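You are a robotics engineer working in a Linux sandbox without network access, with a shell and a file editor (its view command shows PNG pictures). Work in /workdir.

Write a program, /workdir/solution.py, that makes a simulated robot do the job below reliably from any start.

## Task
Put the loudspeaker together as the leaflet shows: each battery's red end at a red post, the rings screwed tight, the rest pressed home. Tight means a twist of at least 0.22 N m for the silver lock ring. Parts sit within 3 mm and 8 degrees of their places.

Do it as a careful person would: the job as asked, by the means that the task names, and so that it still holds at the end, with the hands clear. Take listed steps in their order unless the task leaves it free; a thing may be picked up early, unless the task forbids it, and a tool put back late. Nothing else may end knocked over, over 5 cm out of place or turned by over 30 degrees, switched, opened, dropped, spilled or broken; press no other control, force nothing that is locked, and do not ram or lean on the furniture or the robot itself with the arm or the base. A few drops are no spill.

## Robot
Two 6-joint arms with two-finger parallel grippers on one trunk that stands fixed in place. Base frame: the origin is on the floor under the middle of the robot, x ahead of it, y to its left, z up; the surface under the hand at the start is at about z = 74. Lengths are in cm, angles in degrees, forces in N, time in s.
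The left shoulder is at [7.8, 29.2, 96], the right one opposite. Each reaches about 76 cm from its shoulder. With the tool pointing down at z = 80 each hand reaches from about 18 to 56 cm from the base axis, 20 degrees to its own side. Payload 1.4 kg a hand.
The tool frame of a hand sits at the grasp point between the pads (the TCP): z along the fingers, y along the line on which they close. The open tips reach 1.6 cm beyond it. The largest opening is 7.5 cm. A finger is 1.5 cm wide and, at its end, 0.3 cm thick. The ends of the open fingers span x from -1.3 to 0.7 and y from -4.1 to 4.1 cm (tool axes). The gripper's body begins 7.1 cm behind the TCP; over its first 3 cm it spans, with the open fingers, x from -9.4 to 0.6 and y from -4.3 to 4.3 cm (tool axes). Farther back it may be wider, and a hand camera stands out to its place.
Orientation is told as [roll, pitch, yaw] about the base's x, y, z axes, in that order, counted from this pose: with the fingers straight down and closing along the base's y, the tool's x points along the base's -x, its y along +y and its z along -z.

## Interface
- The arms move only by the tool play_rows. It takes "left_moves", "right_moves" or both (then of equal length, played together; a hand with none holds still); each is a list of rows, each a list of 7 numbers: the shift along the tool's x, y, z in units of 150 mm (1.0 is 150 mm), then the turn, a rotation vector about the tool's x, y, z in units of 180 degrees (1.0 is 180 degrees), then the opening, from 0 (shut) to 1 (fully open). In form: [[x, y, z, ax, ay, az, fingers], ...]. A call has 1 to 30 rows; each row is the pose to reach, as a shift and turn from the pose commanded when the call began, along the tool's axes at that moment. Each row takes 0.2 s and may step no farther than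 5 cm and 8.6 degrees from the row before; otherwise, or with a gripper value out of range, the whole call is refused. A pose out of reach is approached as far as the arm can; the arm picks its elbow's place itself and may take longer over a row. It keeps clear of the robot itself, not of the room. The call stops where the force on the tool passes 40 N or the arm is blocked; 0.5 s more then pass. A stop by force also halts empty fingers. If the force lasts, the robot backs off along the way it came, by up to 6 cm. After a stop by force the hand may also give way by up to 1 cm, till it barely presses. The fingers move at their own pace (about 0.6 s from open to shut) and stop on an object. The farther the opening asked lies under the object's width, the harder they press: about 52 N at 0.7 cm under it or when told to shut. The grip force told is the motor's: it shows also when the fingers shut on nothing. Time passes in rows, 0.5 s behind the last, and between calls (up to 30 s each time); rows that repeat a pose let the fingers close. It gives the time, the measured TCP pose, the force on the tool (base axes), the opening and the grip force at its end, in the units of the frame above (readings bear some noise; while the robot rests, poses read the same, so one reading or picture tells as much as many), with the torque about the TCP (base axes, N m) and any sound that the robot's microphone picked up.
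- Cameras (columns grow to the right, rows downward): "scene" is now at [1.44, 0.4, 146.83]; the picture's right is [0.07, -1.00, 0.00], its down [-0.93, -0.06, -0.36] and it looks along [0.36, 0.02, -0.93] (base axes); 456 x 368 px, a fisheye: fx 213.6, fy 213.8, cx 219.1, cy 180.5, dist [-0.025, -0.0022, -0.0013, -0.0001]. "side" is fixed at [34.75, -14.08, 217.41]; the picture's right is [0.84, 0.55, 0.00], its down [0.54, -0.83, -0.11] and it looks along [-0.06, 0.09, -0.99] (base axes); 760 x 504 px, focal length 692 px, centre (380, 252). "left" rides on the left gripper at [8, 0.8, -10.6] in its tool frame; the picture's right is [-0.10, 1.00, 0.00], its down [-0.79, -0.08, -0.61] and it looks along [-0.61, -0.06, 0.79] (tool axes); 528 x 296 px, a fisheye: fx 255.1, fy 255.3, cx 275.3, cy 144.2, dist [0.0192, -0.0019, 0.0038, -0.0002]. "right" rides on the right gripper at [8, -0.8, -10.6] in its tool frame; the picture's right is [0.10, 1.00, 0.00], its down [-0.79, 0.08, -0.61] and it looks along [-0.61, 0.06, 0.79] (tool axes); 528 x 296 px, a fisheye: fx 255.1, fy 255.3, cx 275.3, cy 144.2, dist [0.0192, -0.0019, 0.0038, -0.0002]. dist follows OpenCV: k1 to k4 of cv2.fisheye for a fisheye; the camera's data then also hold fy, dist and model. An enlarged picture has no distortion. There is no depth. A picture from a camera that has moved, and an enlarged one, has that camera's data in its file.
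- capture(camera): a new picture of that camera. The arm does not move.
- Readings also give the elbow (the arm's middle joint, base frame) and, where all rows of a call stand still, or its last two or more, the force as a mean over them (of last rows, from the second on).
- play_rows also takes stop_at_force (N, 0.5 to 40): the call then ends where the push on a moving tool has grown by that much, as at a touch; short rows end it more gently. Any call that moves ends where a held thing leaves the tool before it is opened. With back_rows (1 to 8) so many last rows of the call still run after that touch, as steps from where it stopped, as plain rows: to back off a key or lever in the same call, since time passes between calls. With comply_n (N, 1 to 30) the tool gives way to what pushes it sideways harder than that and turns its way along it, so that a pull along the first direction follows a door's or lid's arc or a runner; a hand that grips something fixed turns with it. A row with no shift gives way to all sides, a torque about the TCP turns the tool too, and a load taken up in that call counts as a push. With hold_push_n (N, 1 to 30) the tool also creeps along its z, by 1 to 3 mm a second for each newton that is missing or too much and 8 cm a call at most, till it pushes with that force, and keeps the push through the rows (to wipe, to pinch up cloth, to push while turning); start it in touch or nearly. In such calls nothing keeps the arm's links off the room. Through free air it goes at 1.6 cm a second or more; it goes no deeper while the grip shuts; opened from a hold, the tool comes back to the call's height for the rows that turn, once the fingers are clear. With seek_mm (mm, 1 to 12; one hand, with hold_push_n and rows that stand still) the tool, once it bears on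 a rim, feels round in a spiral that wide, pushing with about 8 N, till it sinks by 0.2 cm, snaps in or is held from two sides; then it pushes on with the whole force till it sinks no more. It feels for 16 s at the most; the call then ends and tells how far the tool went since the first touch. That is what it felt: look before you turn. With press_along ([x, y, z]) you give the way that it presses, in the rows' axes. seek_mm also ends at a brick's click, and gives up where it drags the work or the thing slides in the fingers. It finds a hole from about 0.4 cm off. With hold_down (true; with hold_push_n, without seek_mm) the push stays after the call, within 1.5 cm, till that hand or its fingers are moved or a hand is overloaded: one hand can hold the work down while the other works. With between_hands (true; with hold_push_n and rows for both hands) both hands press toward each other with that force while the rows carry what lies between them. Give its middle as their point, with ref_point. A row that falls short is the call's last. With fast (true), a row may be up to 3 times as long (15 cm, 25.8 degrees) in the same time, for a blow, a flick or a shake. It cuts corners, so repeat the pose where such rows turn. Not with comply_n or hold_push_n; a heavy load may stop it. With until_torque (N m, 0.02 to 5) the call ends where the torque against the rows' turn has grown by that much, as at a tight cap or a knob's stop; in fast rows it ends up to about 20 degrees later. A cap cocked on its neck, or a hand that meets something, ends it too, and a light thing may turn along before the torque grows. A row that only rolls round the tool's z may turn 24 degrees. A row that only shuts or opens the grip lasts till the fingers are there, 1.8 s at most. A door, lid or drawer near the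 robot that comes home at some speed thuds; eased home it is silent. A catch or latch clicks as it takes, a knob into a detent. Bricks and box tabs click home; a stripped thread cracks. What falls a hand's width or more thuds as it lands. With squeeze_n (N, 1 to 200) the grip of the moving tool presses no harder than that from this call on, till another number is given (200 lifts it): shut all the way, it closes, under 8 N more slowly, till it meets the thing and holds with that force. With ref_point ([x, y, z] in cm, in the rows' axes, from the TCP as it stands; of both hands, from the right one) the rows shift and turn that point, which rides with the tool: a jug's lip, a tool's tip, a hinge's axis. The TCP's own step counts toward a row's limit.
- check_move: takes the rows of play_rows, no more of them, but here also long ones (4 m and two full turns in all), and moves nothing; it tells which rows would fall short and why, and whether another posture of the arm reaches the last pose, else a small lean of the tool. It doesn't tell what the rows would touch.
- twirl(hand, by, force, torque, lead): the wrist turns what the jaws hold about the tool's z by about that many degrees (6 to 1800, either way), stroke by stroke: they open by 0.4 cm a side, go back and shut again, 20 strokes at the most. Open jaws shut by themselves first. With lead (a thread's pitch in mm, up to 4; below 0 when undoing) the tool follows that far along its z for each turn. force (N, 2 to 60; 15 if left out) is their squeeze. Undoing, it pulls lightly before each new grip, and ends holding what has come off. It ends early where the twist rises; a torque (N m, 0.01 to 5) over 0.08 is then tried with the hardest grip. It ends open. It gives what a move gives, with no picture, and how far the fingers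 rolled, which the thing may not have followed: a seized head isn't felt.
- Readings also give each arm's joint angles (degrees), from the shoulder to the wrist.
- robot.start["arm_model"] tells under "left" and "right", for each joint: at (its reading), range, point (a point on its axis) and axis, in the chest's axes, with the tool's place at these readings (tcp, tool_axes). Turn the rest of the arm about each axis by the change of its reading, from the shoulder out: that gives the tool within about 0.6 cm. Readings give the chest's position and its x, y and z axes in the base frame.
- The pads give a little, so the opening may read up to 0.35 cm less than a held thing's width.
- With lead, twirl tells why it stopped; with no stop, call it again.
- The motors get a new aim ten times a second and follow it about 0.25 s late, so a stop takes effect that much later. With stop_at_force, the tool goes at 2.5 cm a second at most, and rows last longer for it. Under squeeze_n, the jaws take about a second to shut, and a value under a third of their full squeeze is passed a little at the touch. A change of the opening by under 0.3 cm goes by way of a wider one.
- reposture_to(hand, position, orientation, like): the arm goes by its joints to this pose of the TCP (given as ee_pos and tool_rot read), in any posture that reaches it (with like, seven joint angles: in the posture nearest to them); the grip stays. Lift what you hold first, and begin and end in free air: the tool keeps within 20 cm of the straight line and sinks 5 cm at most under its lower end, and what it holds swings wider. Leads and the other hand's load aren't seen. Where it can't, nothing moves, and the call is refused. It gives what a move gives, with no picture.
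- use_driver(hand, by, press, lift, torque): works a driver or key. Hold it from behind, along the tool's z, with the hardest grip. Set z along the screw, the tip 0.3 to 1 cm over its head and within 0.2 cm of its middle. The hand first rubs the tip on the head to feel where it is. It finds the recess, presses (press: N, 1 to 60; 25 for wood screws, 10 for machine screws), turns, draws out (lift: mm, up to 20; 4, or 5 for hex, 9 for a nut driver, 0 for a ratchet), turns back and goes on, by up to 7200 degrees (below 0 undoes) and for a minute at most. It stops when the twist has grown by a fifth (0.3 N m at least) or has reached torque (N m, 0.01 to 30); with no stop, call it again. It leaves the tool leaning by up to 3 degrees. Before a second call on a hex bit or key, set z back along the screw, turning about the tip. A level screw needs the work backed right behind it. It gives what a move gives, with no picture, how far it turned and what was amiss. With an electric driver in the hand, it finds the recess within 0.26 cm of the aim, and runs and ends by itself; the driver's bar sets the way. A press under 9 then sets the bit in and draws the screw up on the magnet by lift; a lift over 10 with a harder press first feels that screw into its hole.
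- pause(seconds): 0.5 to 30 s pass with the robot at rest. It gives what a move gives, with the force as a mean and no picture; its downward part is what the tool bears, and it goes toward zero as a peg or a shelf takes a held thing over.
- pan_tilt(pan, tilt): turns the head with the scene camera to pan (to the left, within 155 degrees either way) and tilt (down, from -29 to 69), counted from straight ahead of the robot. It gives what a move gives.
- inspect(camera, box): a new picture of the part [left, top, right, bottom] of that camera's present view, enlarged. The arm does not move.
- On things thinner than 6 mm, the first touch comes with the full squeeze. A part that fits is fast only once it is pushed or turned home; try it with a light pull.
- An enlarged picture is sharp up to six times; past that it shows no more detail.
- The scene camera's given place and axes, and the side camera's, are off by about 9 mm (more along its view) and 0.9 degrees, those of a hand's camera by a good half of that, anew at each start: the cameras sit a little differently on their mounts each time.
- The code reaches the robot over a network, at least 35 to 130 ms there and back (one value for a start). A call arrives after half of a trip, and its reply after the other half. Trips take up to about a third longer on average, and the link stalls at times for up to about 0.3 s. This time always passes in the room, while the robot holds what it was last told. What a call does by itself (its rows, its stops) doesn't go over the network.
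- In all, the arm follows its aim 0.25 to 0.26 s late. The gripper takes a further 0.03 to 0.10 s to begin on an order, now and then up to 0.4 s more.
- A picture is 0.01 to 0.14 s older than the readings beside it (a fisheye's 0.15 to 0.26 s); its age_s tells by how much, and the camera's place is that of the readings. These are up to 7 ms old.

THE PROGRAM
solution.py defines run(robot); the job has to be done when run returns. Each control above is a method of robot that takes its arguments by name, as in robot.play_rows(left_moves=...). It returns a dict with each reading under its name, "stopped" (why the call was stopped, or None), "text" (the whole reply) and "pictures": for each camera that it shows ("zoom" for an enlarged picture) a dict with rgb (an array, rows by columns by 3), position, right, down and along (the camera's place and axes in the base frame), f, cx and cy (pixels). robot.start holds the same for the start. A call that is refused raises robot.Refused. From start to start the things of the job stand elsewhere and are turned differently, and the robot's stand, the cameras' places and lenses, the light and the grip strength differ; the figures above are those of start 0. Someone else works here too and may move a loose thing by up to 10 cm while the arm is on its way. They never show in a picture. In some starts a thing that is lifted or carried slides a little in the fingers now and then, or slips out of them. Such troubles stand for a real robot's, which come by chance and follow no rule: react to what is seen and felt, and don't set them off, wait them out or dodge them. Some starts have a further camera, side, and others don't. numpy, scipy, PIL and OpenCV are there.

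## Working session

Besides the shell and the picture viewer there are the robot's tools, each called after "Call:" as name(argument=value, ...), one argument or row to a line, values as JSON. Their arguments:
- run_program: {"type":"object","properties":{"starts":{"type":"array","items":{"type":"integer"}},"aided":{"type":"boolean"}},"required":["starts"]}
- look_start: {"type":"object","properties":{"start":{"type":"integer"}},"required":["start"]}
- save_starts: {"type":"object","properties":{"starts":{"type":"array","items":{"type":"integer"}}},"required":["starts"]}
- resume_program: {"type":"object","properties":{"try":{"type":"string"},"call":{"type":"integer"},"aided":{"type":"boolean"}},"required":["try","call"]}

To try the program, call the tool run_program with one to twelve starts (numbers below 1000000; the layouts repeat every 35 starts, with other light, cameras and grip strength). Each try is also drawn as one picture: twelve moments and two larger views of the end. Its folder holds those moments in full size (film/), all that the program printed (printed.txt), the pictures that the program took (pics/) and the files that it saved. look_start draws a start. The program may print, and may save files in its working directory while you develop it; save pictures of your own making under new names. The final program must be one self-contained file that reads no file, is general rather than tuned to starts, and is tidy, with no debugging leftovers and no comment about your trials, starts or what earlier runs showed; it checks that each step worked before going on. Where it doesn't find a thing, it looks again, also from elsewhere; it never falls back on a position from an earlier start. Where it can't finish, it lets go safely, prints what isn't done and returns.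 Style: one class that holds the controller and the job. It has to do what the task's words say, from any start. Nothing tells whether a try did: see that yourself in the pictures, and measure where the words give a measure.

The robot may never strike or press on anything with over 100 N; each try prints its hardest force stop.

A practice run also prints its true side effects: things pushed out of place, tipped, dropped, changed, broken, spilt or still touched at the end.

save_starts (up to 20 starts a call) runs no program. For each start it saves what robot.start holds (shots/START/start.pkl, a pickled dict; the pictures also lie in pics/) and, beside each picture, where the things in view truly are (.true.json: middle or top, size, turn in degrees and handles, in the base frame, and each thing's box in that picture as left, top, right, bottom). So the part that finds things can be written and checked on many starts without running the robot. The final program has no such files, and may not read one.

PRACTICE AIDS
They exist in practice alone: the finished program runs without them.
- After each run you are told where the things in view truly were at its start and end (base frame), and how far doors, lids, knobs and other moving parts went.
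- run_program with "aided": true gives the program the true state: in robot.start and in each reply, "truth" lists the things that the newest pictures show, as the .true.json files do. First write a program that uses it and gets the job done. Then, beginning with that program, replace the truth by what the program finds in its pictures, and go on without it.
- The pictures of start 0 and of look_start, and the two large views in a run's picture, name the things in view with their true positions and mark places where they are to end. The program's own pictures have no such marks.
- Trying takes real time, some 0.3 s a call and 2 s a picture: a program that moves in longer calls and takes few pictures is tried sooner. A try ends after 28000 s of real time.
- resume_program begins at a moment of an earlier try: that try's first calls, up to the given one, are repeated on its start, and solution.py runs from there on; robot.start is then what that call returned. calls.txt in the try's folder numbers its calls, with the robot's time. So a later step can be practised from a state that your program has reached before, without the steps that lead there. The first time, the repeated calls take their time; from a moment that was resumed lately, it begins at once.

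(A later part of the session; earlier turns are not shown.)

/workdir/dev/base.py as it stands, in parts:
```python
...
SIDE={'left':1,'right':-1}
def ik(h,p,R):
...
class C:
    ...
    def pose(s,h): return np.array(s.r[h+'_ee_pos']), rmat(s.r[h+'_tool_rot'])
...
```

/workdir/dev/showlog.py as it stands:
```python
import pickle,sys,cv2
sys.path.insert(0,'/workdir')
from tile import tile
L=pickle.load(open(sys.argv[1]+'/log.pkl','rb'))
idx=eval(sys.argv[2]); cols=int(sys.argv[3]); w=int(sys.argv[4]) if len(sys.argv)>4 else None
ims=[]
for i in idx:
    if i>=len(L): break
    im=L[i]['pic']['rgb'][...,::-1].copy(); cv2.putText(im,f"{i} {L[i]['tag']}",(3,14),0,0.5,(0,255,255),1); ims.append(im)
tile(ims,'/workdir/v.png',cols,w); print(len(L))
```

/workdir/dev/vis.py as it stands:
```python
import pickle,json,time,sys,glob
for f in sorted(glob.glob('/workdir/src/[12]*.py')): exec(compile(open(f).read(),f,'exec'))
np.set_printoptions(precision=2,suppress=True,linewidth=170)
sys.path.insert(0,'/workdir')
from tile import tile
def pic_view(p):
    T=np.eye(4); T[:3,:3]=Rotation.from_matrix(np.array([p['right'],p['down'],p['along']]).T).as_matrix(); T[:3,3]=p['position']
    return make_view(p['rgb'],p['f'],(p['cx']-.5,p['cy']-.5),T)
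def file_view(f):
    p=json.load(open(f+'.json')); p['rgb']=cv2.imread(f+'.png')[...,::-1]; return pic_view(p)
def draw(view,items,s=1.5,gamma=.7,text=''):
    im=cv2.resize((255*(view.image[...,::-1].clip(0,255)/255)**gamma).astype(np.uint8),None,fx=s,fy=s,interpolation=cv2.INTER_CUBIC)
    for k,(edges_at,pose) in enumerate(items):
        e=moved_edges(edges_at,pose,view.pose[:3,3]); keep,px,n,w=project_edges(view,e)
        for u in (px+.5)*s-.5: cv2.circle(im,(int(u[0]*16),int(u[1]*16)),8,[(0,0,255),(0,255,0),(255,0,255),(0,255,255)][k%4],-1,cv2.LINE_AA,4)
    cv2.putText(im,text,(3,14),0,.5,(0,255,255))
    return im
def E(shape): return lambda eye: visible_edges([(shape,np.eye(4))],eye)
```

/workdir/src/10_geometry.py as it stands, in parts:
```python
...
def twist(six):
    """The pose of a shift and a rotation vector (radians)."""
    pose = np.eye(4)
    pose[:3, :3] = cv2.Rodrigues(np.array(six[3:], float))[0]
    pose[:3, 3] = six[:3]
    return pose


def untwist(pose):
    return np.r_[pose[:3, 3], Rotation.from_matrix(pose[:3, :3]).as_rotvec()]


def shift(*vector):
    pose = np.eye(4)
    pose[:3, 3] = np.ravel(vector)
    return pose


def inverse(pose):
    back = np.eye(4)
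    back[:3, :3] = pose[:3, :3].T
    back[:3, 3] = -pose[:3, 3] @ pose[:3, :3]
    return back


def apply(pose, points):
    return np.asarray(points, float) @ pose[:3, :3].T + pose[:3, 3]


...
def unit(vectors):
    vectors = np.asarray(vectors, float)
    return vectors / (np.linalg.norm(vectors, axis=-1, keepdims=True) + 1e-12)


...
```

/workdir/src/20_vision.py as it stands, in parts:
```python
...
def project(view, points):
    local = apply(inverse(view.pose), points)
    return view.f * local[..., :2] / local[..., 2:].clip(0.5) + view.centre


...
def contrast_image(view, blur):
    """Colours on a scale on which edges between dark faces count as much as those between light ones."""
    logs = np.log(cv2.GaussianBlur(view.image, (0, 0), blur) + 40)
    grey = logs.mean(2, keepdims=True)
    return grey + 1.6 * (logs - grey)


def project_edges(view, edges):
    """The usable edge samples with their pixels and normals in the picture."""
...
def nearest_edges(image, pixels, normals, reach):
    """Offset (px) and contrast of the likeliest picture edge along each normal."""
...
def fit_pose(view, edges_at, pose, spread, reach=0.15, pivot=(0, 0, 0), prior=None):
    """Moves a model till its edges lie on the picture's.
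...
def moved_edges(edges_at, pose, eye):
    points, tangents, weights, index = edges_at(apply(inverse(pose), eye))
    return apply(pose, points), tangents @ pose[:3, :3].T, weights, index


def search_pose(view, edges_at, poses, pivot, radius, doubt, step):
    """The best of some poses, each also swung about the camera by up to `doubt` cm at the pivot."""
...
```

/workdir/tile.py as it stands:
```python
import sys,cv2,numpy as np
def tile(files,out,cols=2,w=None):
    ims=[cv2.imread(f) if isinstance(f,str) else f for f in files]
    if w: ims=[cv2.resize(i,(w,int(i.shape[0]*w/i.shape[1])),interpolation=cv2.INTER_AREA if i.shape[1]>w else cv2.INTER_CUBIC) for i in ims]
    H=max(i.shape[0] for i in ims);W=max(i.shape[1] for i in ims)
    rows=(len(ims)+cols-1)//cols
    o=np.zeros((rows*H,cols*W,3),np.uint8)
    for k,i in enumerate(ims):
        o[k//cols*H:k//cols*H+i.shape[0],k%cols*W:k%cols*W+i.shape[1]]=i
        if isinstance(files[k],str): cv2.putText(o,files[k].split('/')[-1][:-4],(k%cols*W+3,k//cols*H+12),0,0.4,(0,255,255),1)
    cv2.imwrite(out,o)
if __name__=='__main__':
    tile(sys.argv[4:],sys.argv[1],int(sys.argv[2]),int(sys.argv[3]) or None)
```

Call:
run_program(
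  starts=[7,0,10,4],
  aided=true,
)

```text
start 7: the program ran to its end; ended at 142 s after 120 calls; force stops 0; side effects: none; picture: runs/007_start7/film.png
truly, at the start (base frame, cm): blue circuit board middle [24.4, 0.2, 77.9], turned -90.0 degrees; woofer middle [28.8, 35.1, 75.3], turned -29.0 degrees; woofer middle [53.1, -14.6, 75.7], turned 68.0 degrees; purple battery middle [24.5, 13.8, 76.0], turned 151.0 degrees; purple battery middle [24.4, -8.3, 76.0], turned -90.0 degrees; teal baffle middle [32.7, 0.2, 76.1], turned -90.0 degrees; silver lock ring middle [35.7, 26.2, 76.0], turned -90.0 degrees; round grille middle [19.9, 24.0, 75.3], turned -120.0 degrees; copper tweeter middle [27.9, 22.9, 76.0], turned 6.0 degrees; orange bumper middle [49.2, -7.2, 76.7], turned 36.0 degrees; silver lock ring middle [33.0, -28.0, 76.0], turned -123.0 degrees; round grille middle [19.8, -20.4, 75.3], turned 135.0 degrees; copper tweeter middle [28.1, -14.4, 76.0], turned 38.0 degrees; orange bumper middle [23.1, -28.3, 76.7], turned 110.0 degrees; white bass tube middle [41.9, 20.0, 76.2], turned -45.0 degrees; yellow knob middle [37.1, -14.7, 75.8], turned -162.0 degrees
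truly, at the end (base frame, cm): blue circuit board middle [24.4, 0.2, 77.9], turned -90.0 degrees; woofer middle [28.8, 35.1, 75.3], turned -29.0 degrees; woofer middle [53.1, -14.6, 75.7], turned 68.0 degrees; purple battery middle [24.5, 13.8, 76.0], turned 151.0 degrees; purple battery middle [24.4, -8.3, 76.0], turned -90.0 degrees; teal baffle middle [32.7, 0.2, 76.1], turned -90.0 degrees; silver lock ring middle [35.7, 26.2, 76.0], turned -90.0 degrees; round grille middle [19.9, 24.0, 75.3], turned -120.0 degrees; copper tweeter middle [27.9, 22.9, 76.0], turned 6.0 degrees; orange bumper middle [49.2, -7.2, 76.7], turned 36.0 degrees; silver lock ring middle [33.0, -28.0, 76.0], turned -123.0 degrees; round grille middle [19.8, -20.4, 75.3], turned 135.0 degrees; copper tweeter middle [28.1, -14.4, 76.0], turned 38.0 degrees; orange bumper middle [23.1, -28.3, 76.7], turned 110.0 degrees; white bass tube middle [41.9, 20.0, 76.2], turned -45.0 degrees; yellow knob middle [37.1, -14.7, 75.8], turned -162.0 degrees
179.80908608436584

start 0: the program ran to its end; ended at 141 s after 120 calls; force stops 0; side effects: none; picture: runs/007_start0/film.png
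truly, at the start (base frame, cm): blue circuit board middle [29.4, 5.2, 77.9], turned -90.0 degrees; woofer middle [26.1, 33.0, 76.4], turned 120.0 degrees; woofer middle [40.7, -12.3, 76.4], turned -90.0 degrees; purple battery middle [24.1, 20.5, 75.6], turned 24.0 degrees; purple battery middle [23.7, -6.2, 75.6], turned -32.0 degrees; teal baffle middle [37.7, 5.2, 76.1], turned -90.0 degrees; silver lock ring middle [38.0, 39.1, 74.9], turned 52.0 degrees; round grille middle [26.9, 24.9, 75.6], turned -71.0 degrees; copper tweeter middle [50.8, 28.6, 76.0], turned -28.0 degrees; orange bumper middle [44.2, 25.5, 76.7], turned 35.0 degrees; silver lock ring middle [50.0, -13.8, 76.0], turned -109.0 degrees; round grille middle [32.7, -30.7, 74.5], turned -115.0 degrees; copper tweeter middle [24.7, -25.2, 75.0], turned 134.0 degrees; orange bumper middle [32.5, -20.9, 76.7], turned 120.0 degrees; white bass tube middle [56.2, 30.1, 75.1], turned 127.0 degrees; yellow knob middle [34.5, -9.7, 75.8], turned 74.0 degrees
truly, at the end (base frame, cm): blue circuit board middle [29.4, 5.2, 77.9], turned -90.0 degrees; woofer middle [26.1, 33.0, 76.4], turned 120.0 degrees; woofer middle [40.7, -12.3, 76.4], turned -90.0 degrees; purple battery middle [24.1, 20.5, 75.6], turned 24.0 degrees; purple battery middle [23.7, -6.2, 75.6], turned -32.0 degrees; teal baffle middle [37.7, 5.2, 76.1], turned -90.0 degrees; silver lock ring middle [38.0, 39.1, 74.9], turned 52.0 degrees; round grille middle [26.9, 24.9, 75.6], turned -71.0 degrees; copper tweeter middle [50.8, 28.6, 76.0], turned -28.0 degrees; orange bumper middle [44.2, 25.5, 76.7], turned 35.0 degrees; silver lock ring middle [50.0, -13.8, 76.0], turned -109.0 degrees; round grille middle [32.7, -30.7,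 74.5], turned -115.0 degrees; copper tweeter middle [24.7, -25.2, 75.0], turned 134.0 degrees; orange bumper middle [32.5, -20.9, 76.7], turned 120.0 degrees; white bass tube middle [56.2, 30.1, 75.1], turned 127.0 degrees; yellow knob middle [34.5, -9.7, 75.8], turned 74.0 degrees
170.0001199245453

start 10: the program ran to its end; ended at 135 s after 120 calls; force stops 0; side effects: none; picture: runs/007_start10/film.png
truly, at the start (base frame, cm): blue circuit board middle [34.4, 0.2, 77.9], turned -90.0 degrees; woofer middle [27.2, 15.7, 75.3], turned -89.0 degrees; woofer middle [33.1, -28.9, 76.4], turned -23.0 degrees; purple battery middle [29.6, 7.9, 75.7], turned 11.0 degrees; purple battery middle [27.4, -8.3, 74.9], turned 46.0 degrees; teal baffle middle [42.7, 0.2, 76.1], turned -90.0 degrees; silver lock ring middle [56.6, 26.3, 76.0], turned -81.0 degrees; round grille middle [30.9, 29.6, 75.2], turned 90.0 degrees; copper tweeter middle [36.4, -6.0, 76.0], turned -43.0 degrees; orange bumper middle [44.0, 29.4, 76.7], turned 60.0 degrees; silver lock ring middle [45.7, -20.3, 76.0], turned -76.0 degrees; round grille middle [27.7, -19.8, 74.5], turned 50.0 degrees; copper tweeter middle [63.0, 4.0, 74.9], turned -6.0 degrees; orange bumper middle [57.3, -26.4, 76.7], turned 93.0 degrees; white bass tube middle [35.7, 29.7, 76.2], turned -115.0 degrees; yellow knob middle [36.3, -22.3, 75.8], turned 38.0 degrees
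truly, at the end (base frame, cm): blue circuit board middle [34.4, 0.2, 77.9], turned -90.0 degrees; woofer middle [27.2, 15.7, 75.3], turned -89.0 degrees; woofer middle [33.1, -28.9, 76.4], turned -23.0 degrees; purple battery middle [29.6, 7.9, 75.7], turned 11.0 degrees; purple battery middle [27.4, -8.3, 74.9], turned 46.0 degrees; teal baffle middle [42.7, 0.2, 76.1], turned -90.0 degrees; silver lock ring middle [56.6, 26.3, 76.0], turned -81.0 degrees; round grille middle [30.9, 29.6, 75.2], turned 90.0 degrees; copper tweeter middle [36.4, -6.0, 76.0], turned -43.0 degrees; orange bumper middle [44.0, 29.4, 76.7], turned 60.0 degrees; silver lock ring middle [45.7, -20.3, 76.0], turned -76.0 degrees; round grille middle [27.7, -19.8, 74.5], turned 50.0 degrees; copper tweeter middle [63.0, 4.0, 74.9], turned -6.0 degrees; orange bumper middle [57.3, -26.4, 76.7], turned 93.0 degrees; white bass tube middle [35.7, 29.7, 76.2], turned -115.0 degrees; yellow knob middle [36.3, -22.3, 75.8], turned 38.0 degrees
160.99148321151733

start 4: the program ran to its end; ended at 125 s after 119 calls; force stops 0; side effects: none; picture: runs/007_start4/film.png
truly, at the start (base frame, cm): blue circuit board middle [39.4, 0.2, 77.9], turned -90.0 degrees; woofer middle [45.6, 17.7, 76.4], turned 134.0 degrees; woofer middle [66.8, -24.8, 75.3], turned 97.0 degrees; purple battery middle [31.2, 17.0, 74.9], turned 90.0 degrees; purple battery middle [39.4, -8.3, 76.0], turned -90.0 degrees; teal baffle middle [47.7, 0.2, 76.1], turned -90.0 degrees; silver lock ring middle [50.7, 26.2, 76.0], turned -90.0 degrees; round grille middle [31.4, 31.6, 74.5], turned -103.0 degrees; copper tweeter middle [43.4, 34.0, 74.9], turned -44.0 degrees; orange bumper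 middle [59.2, 24.9, 76.7], turned -150.0 degrees; silver lock ring middle [50.7, -25.8, 76.0], turned -90.0 degrees; round grille middle [36.7, -30.0, 75.2], turned 168.0 degrees; copper tweeter middle [56.6, -24.9, 76.0], turned 179.0 degrees; orange bumper middle [66.4, -13.1, 76.3], turned -117.0 degrees; white bass tube middle [37.3, 7.7, 76.2], turned 51.0 degrees; yellow knob middle [31.4, -8.8, 74.7], turned -30.0 degrees
truly, at the end (base frame, cm): blue circuit board middle [39.4, 0.2, 77.9], turned -90.0 degrees; woofer middle [45.6, 17.7, 76.4], turned 134.0 degrees; woofer middle [66.8, -24.8, 75.3], turned 97.0 degrees; purple battery middle [31.2, 17.0, 74.9], turned 90.0 degrees; purple battery middle [39.4, -8.3, 76.0], turned -90.0 degrees; teal baffle middle [47.7, 0.2, 76.1], turned -90.0 degrees; silver lock ring middle [50.7, 26.2, 76.0], turned -90.0 degrees; round grille middle [31.4, 31.6, 74.5], turned -103.0 degrees; copper tweeter middle [43.4, 34.0, 74.9], turned -44.0 degrees; orange bumper middle [59.2, 24.9, 76.7], turned -150.0 degrees; silver lock ring middle [50.7, -25.8, 76.0], turned -90.0 degrees; round grille middle [36.7, -30.0, 75.2], turned 168.0 degrees; copper tweeter middle [56.6, -24.9, 76.0], turned 179.0 degrees; orange bumper middle [66.4, -13.1, 76.3], turned -117.0 degrees; white bass tube middle [37.3, 7.7, 76.2], turned 51.0 degrees; yellow knob middle [31.4, -8.8, 74.7], turned -30.0 degrees
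149.4443597793579
```

```bash
cd /workdir; ls runs; tail -n 5 runs/0{07,08,09,10}*/printed.txt
```

```text
002_start1
003_start0
004_start0
005_start7
006_start7
007_start0
007_start10
007_start4
007_start7
==> runs/007_start0/printed.txt <==
170.0001199245453

==> runs/007_start10/printed.txt <==
160.99148321151733

==> runs/007_start4/printed.txt <==
149.4443597793579

==> runs/007_start7/printed.txt <==
179.80908608436584tail: cannot open 'runs/008*/printed.txt' for reading: No such file or directory
tail: cannot open 'runs/009*/printed.txt' for reading: No such file or directory
tail: cannot open 'runs/010*/printed.txt' for reading: No such file or directory
```

```bash
cd /workdir; ls -l --time-style=full-iso runs/007*/log.pkl | awk '{print $7,$9}'; cat > dev/t.py <<'EOF'
exec(open('dev/base.py').read())
W=320;img=np.full((4*220,6*W,3),255,np.uint8)
for row,s in enumerate((7,0,10,4)):
  M=pickle.load(open(f'runs/007_start{s}/log.pkl','rb'))[-1]['moves']
  for h in SIDE:
    m=[x for x in M if x[0]==h]
    qc=np.array([ik(h,*x[1]) if ik(h,*x[1]) is not None else [np.nan]*7 for x in m]); qm=np.array([x[3] for x in m])
    e=(qc-qm)[1:]; dq=np.diff(qm,axis=0)
    o=[]
    for k,j in enumerate((0,1,3,4,5,6)):
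        up=dq[:,j]>.25; dn=dq[:,j]<-.25
        o.append(f"{np.nanmedian(e[up,j]):5.2f}/{np.nanmedian(e[dn,j]):5.2f}")
        cv2.line(img,(k*W,row*220+110),(k*W+W,row*220+110),(200,200,200));cv2.line(img,(k*W+160,row*220),(k*W+160,row*220+220),(200,200,200))
        for g in(-2,-1,1,2): cv2.line(img,(k*W+150,row*220+110+40*g),(k*W+170,row*220+110+40*g),(200,200,200))
        for a,b in zip(dq[:,j],e[:,j]):
            if np.isfinite(b): cv2.circle(img,(int(k*W+160+30*np.arcsinh(a*2)),int(row*220+110-40*b)),2,(255,0,0) if h=='left' else (0,0,255),-1)
    print(s,h,o)
cv2.imwrite('v.png',img)
for x in m[14:26]: print(ik(h,*x[1])[[0,1,3,4,5,6]],np.array(x[3])[[0,1,3,4,5,6]],x[2][0]-x[1][0],x[4],x[5],x[6])
EOF
python3 dev/t.py
```

```text
18:10:36.838299157 runs/007_start0/log.pkl
18:10:27.302299157 runs/007_start10/log.pkl
18:10:15.510299157 runs/007_start4/log.pkl
18:10:45.698299157 runs/007_start7/log.pkl
7 left [' 0.27/-0.28', ' 0.97/-0.99', ' 0.58/-0.89', ' 1.16/-0.73', ' 0.94/-0.93', ' 0.77/-1.06']
7 right [' 0.37/-0.29', ' 0.87/-0.98', ' 0.55/-1.03', ' 0.83/-0.48', ' 1.05/-1.05', ' 0.81/-1.30']
0 left [' 0.28/-0.33', ' 0.87/-1.09', ' 0.64/-0.94', ' 1.19/-0.59', ' 0.70/-1.01', ' 0.49/-0.88']
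0 right [' 0.17/-0.21', ' 0.94/-1.01', ' 0.50/-0.79', ' 0.37/-0.65', ' 0.80/-1.05', ' 0.93/-0.91']
10 left [' 0.26/-0.35', ' 1.29/-1.18', ' 0.65/-1.01', ' 1.43/-0.95', ' 0.77/-0.93', ' 0.71/-0.83']
10 right [' 0.34/-0.38', ' 1.16/-0.95', ' 0.67/-1.09', ' 0.94/-0.75', ' 0.85/-1.12', ' 0.65/-0.67']
4 left [' 0.17/-0.06', ' 1.22/-1.39', ' 0.81/-1.40', ' 1.27/-1.06', ' 0.58/-0.89', ' 0.38/-0.99']
4 right [' 0.19/-0.33', ' 1.18/-0.92', ' 0.66/-1.42', ' 1.30/-1.26', ' 1.28/-0.76', ' 0.69/-0.81']
[37.22 58.39 38.35 68.41 95.63 17.19] [37.2 59.  40.2 67.9 95.1 17. ] [-0.55 -0.22 -1.43] [0.3, -0.5, -1.2] [0.04, 0.11, 0.06] 99.6
[38.37 47.29 58.05 56.53 95.7  18.79] [38.3 48.7 57.2 59.1 95.1 18.1] [-0.75 -0.49 -0.88] [6.2, 4.9, 0.3] [-0.08, 0.09, 0.08] 100.4
[38.52 47.5  57.42 56.87 95.75 19.44] [38.4 48.7 58.4 57.5 95.3 18.9] [-0.69 -0.54 -1.54] [0.1, -0.2, -2.7] [-0.06, 0.08, 0.05] 101.5
[38.45 47.82 57.42 55.1  94.98 19.26] [38.4 48.8 57.8 56.6 95.2 18.9] [-0.67 -0.68 -1.1 ] [-1.4, -1.5, -2.6] [-0.1, 0.07, 0.01] 102.3
[38.02 50.59 53.91 56.47 92.46 18.53] [38.2 49.5 54.4 56.8 92.9 18.9] [-0.18 -0.08  0.69] [-8.4, -6.7, -1.5] [-0.04, -0.05, -0.05] 103.4
[37.99 50.67 53.89 56.55 92.14 18.77] [38.2 49.4 54.4 56.8 92.6 18.9] [-0.16 -0.08  0.76] [-7.2, -4.3, -1.3] [-0.06, -0.04, -0.01] 104.2
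[37.49 48.94 56.63 56.4  92.13 18.49] [38.1 49.2 56.2 56.6 92.6 18.9] [-0.21  0.4  -0.04] [-1.3, 0.3, -0.8] [0.0, -0.01, -0.05] 105.3
[38.71 48.92 54.48 59.69 94.08 17.48] [38.5 49.2 55.7 58.5 93.2 18.3] [-0.1   0.07 -0.77] [-4.2, -3.4, -2.1] [0.09, -0.03, -0.04] 106.1
[38.78 48.74 55.18 58.99 94.16 17.19] [38.5 49.2 55.6 58.9 93.3 17.7] [-0.2  -0.06 -0.58] [-4.5, -3.7, -2.9] [0.1, -0.01, -0.07] 107.3
[38.43 48.65 56.03 57.62 93.46 17.2 ] [38.5 49.2 55.6 58.9 93.3 17.7] [-0.43 -0.13 -0.31] [-2.5, -1.8, -0.8] [-0.01, 0.09, -0.03] 108.0
[37.19 47.21 61.02 52.87 89.68 15.01] [37.8 48.8 59.9 53.8 90.3 15.7] [-0.38  0.28 -0.87] [6.9, 6.2, 0.9] [-0.09, 0.04, -0.1] 109.2
[37.17 47.26 61.   53.04 89.73 14.92] [37.8 48.8 60.2 53.6 90.3 15.5] [-0.31  0.29 -0.9 ] [7.0, 7.2, 0.4] [-0.1, 0.01, -0.06] 109.9
```

View /workdir/v.png

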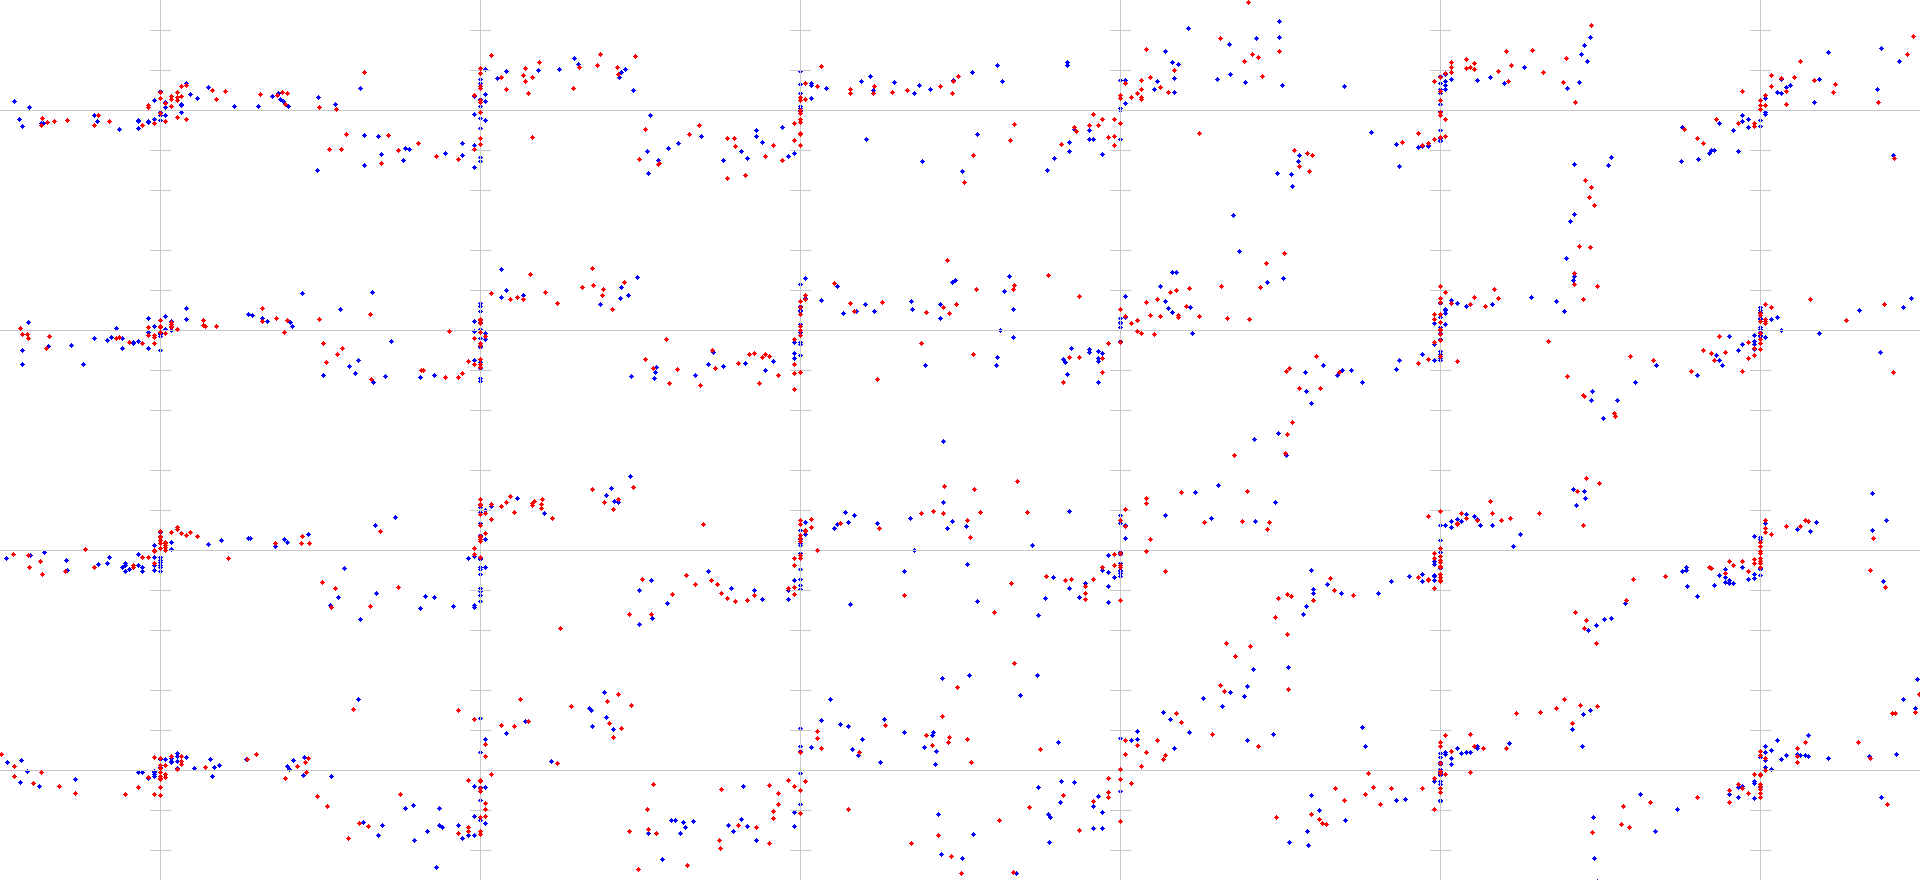

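```bash
cd /workdir
python3 dev/showlog.py runs/007_start10 '[0,1,2,3,15,16,17,18]' 4 440
```

```text
31
```

View /workdir/v.png

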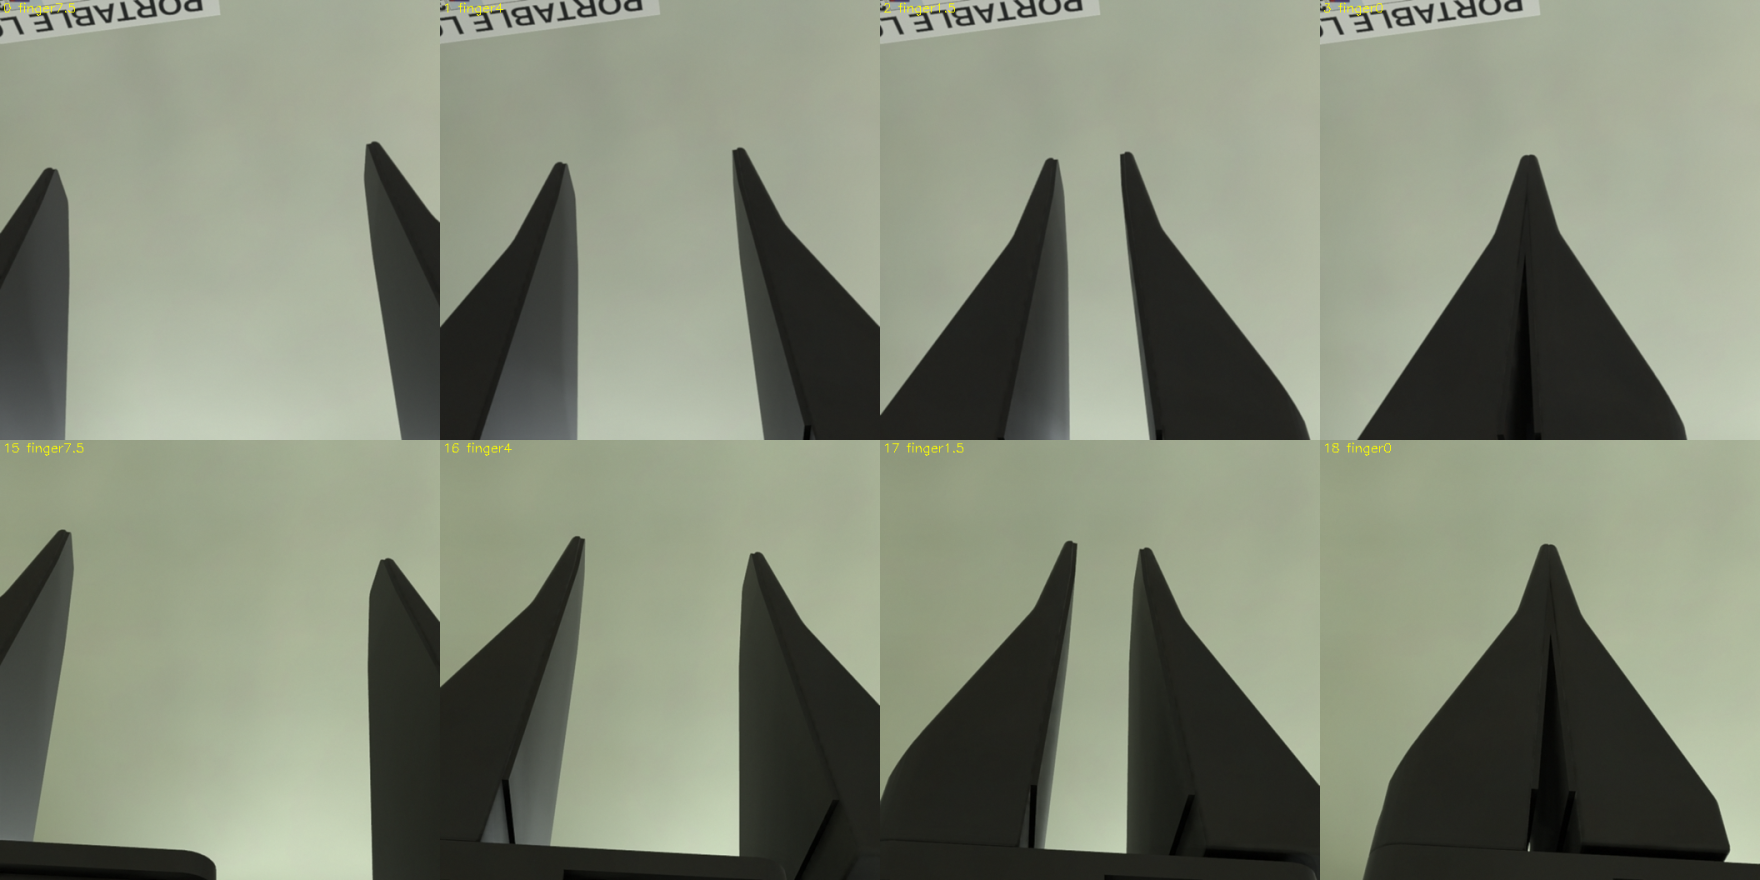

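```bash
cd /workdir; cat > dev/fingerba.py <<'EOF'
exec(open('dev/vis.py').read())
R0=np.diag([-1.,1,-1])
def tool_pose(r,h):
    T=np.eye(4);T[:3,:3]=Rotation.from_euler('xyz',r[h+'_tool_rot'],degrees=True).as_matrix()@R0;T[:3,3]=r[h+'_ee_pos'];return T
V0=np.array([[.65,2.0,-4.],[.65,.7,-.9],[.65,.22,1.55],[.65,.1,1.6],[.6,0,1.55],[-.4,0,1.55],[-2.3,0,0],[-5.5,0.15,-2.8]])
def samples(V,w):
    P=[];T=[]
    for s in(1,-1):
        W=(V+[0,w/2,0])*[1,s,1]
        for k,n in enumerate([20,20,3,2,6,10,16]):
            u=((np.arange(n)+.5)/n)[:,None]; P.append(W[k]*(1-u)+W[k+1]*u); T.append(np.tile(unit(W[k+1]-W[k]),(n,1)))
    P=np.vstack(P);return P,np.vstack(T),np.full(len(P),.12),np.arange(len(P))
data=[]
for s in(7,0,10,4):
    L=pickle.load(open(f'runs/007_start{s}/log.pkl','rb'))
    for h in('left','right'):
        g=[]
        for l in L:
            if l['tag'] in('finger7.5','finger4') and l['cam']==h:
                v=pic_view(l['pic']); v.pose=inverse(tool_pose(l['r'],h))@v.pose; g.append((v,l['r'][h+'_width']))
        g[0][0].pose=g[1][0].pose
        v,w=g[1]; ea=lambda e:samples(V0,w)
        p=search_pose(v,ea,[shift(unit(v.pose[:3,3])*d) for d in(-1,-.5,0,.5,1)],(0,0,0),4,1.5,.05)[0]
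        r=fit_pose(v,ea,p,np.array([.6,.6,.6,.5,.5,.5]),.2,prior=np.eye(4))
        data.append([g,untwist(r.pose)])
V=V0.copy()
for it,reach in enumerate([8,6,4,3,2,2,1.5,1.5]):
    obs=[]
    for k,(g,x) in enumerate(data):
        for v,w in g:
            e=moved_edges(lambda _:samples(V,w),twist(x),np.zeros(3)); keep,px,n,_=project_edges(v,e)
            o,c=nearest_edges(contrast_image(v,1),px,n,reach); obs.append((k,v,w,keep,px+o[:,None]*n,n,(c>.15)*1.))
    def f(z):
        W=z[:24].reshape(8,3); out=[((W-V0)/1.5).ravel(),(W[3]-V0[3])[[0,2]]*100,[W[4,1]*100]]
        for k,v,w,keep,q,n,c in obs: out.append(c*np.sum((project(v,apply(twist(z[24+6*k:30+6*k]),samples(W,w)[0][keep]))-q)*n,1))
        out.append((z[24:].reshape(-1,6)/[.5,.5,.5,.01,.01,.01]).ravel())
        return np.concatenate(out)
    r=least_squares(f,np.r_[V.ravel(),np.ravel([d[1] for d in data])],loss='soft_l1',max_nfev=6)
    V=r.x[:24].reshape(8,3)
    for k,d in enumerate(data): d[1]=r.x[24+6*k:30+6*k]
    print(np.median(abs(r.fun)))
np.set_printoptions(precision=3)
print(V); print(np.array([d[1] for d in data])*[1,1,1,57.3,57.3,57.3]); print([[w for v,w in d[0]] for d in data])
tile([draw(v,[(lambda _:samples(V,w),twist(d[1]))],1.2) for d in data[:3] for v,w in d[0]][:3],'v.png',3)
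EOF
python3 dev/fingerba.py
```

```text
0.8206945572976829
0.4615100501867582
0.29781369569729277
0.1589339967800284
0.1151265174405057
0.10911588624156417
0.1109372739005803
0.10829061274463063
[[ 0.526  2.033 -3.989]
 [ 0.516  0.755 -0.921]
 [ 0.501  0.283  1.768]
 [ 0.648  0.131  1.602]
 [ 0.42   0.012  1.836]
 [-0.594  0.006  1.813]
 [-1.865  0.007  0.402]
 [-5.143  0.228 -3.224]]
[[-0.07   0.2    0.14  -0.151  0.317 -0.061]
 [ 0.088 -0.041  0.274 -0.09  -0.033  0.243]
 [-0.61  -0.08  -0.27   0.606 -0.644  0.555]
 [ 0.166  0.827 -1.108 -0.455 -0.018  0.153]
 [-0.374 -0.292 -1.506 -0.212 -0.184 -0.111]
 [ 0.639  0.114 -0.589 -0.154  0.19   0.03 ]
 [-0.507 -0.263  0.869  0.042  0.017 -0.192]
 [-0.336 -0.693  0.078 -0.135 -0.123 -0.149]]
[[7.5, 3.99], [7.51, 4.0], [7.51, 4.01], [7.51, 4.0], [7.49, 3.98], [7.47, 4.0], [7.51, 4.02], [7.51, 4.01]]
```

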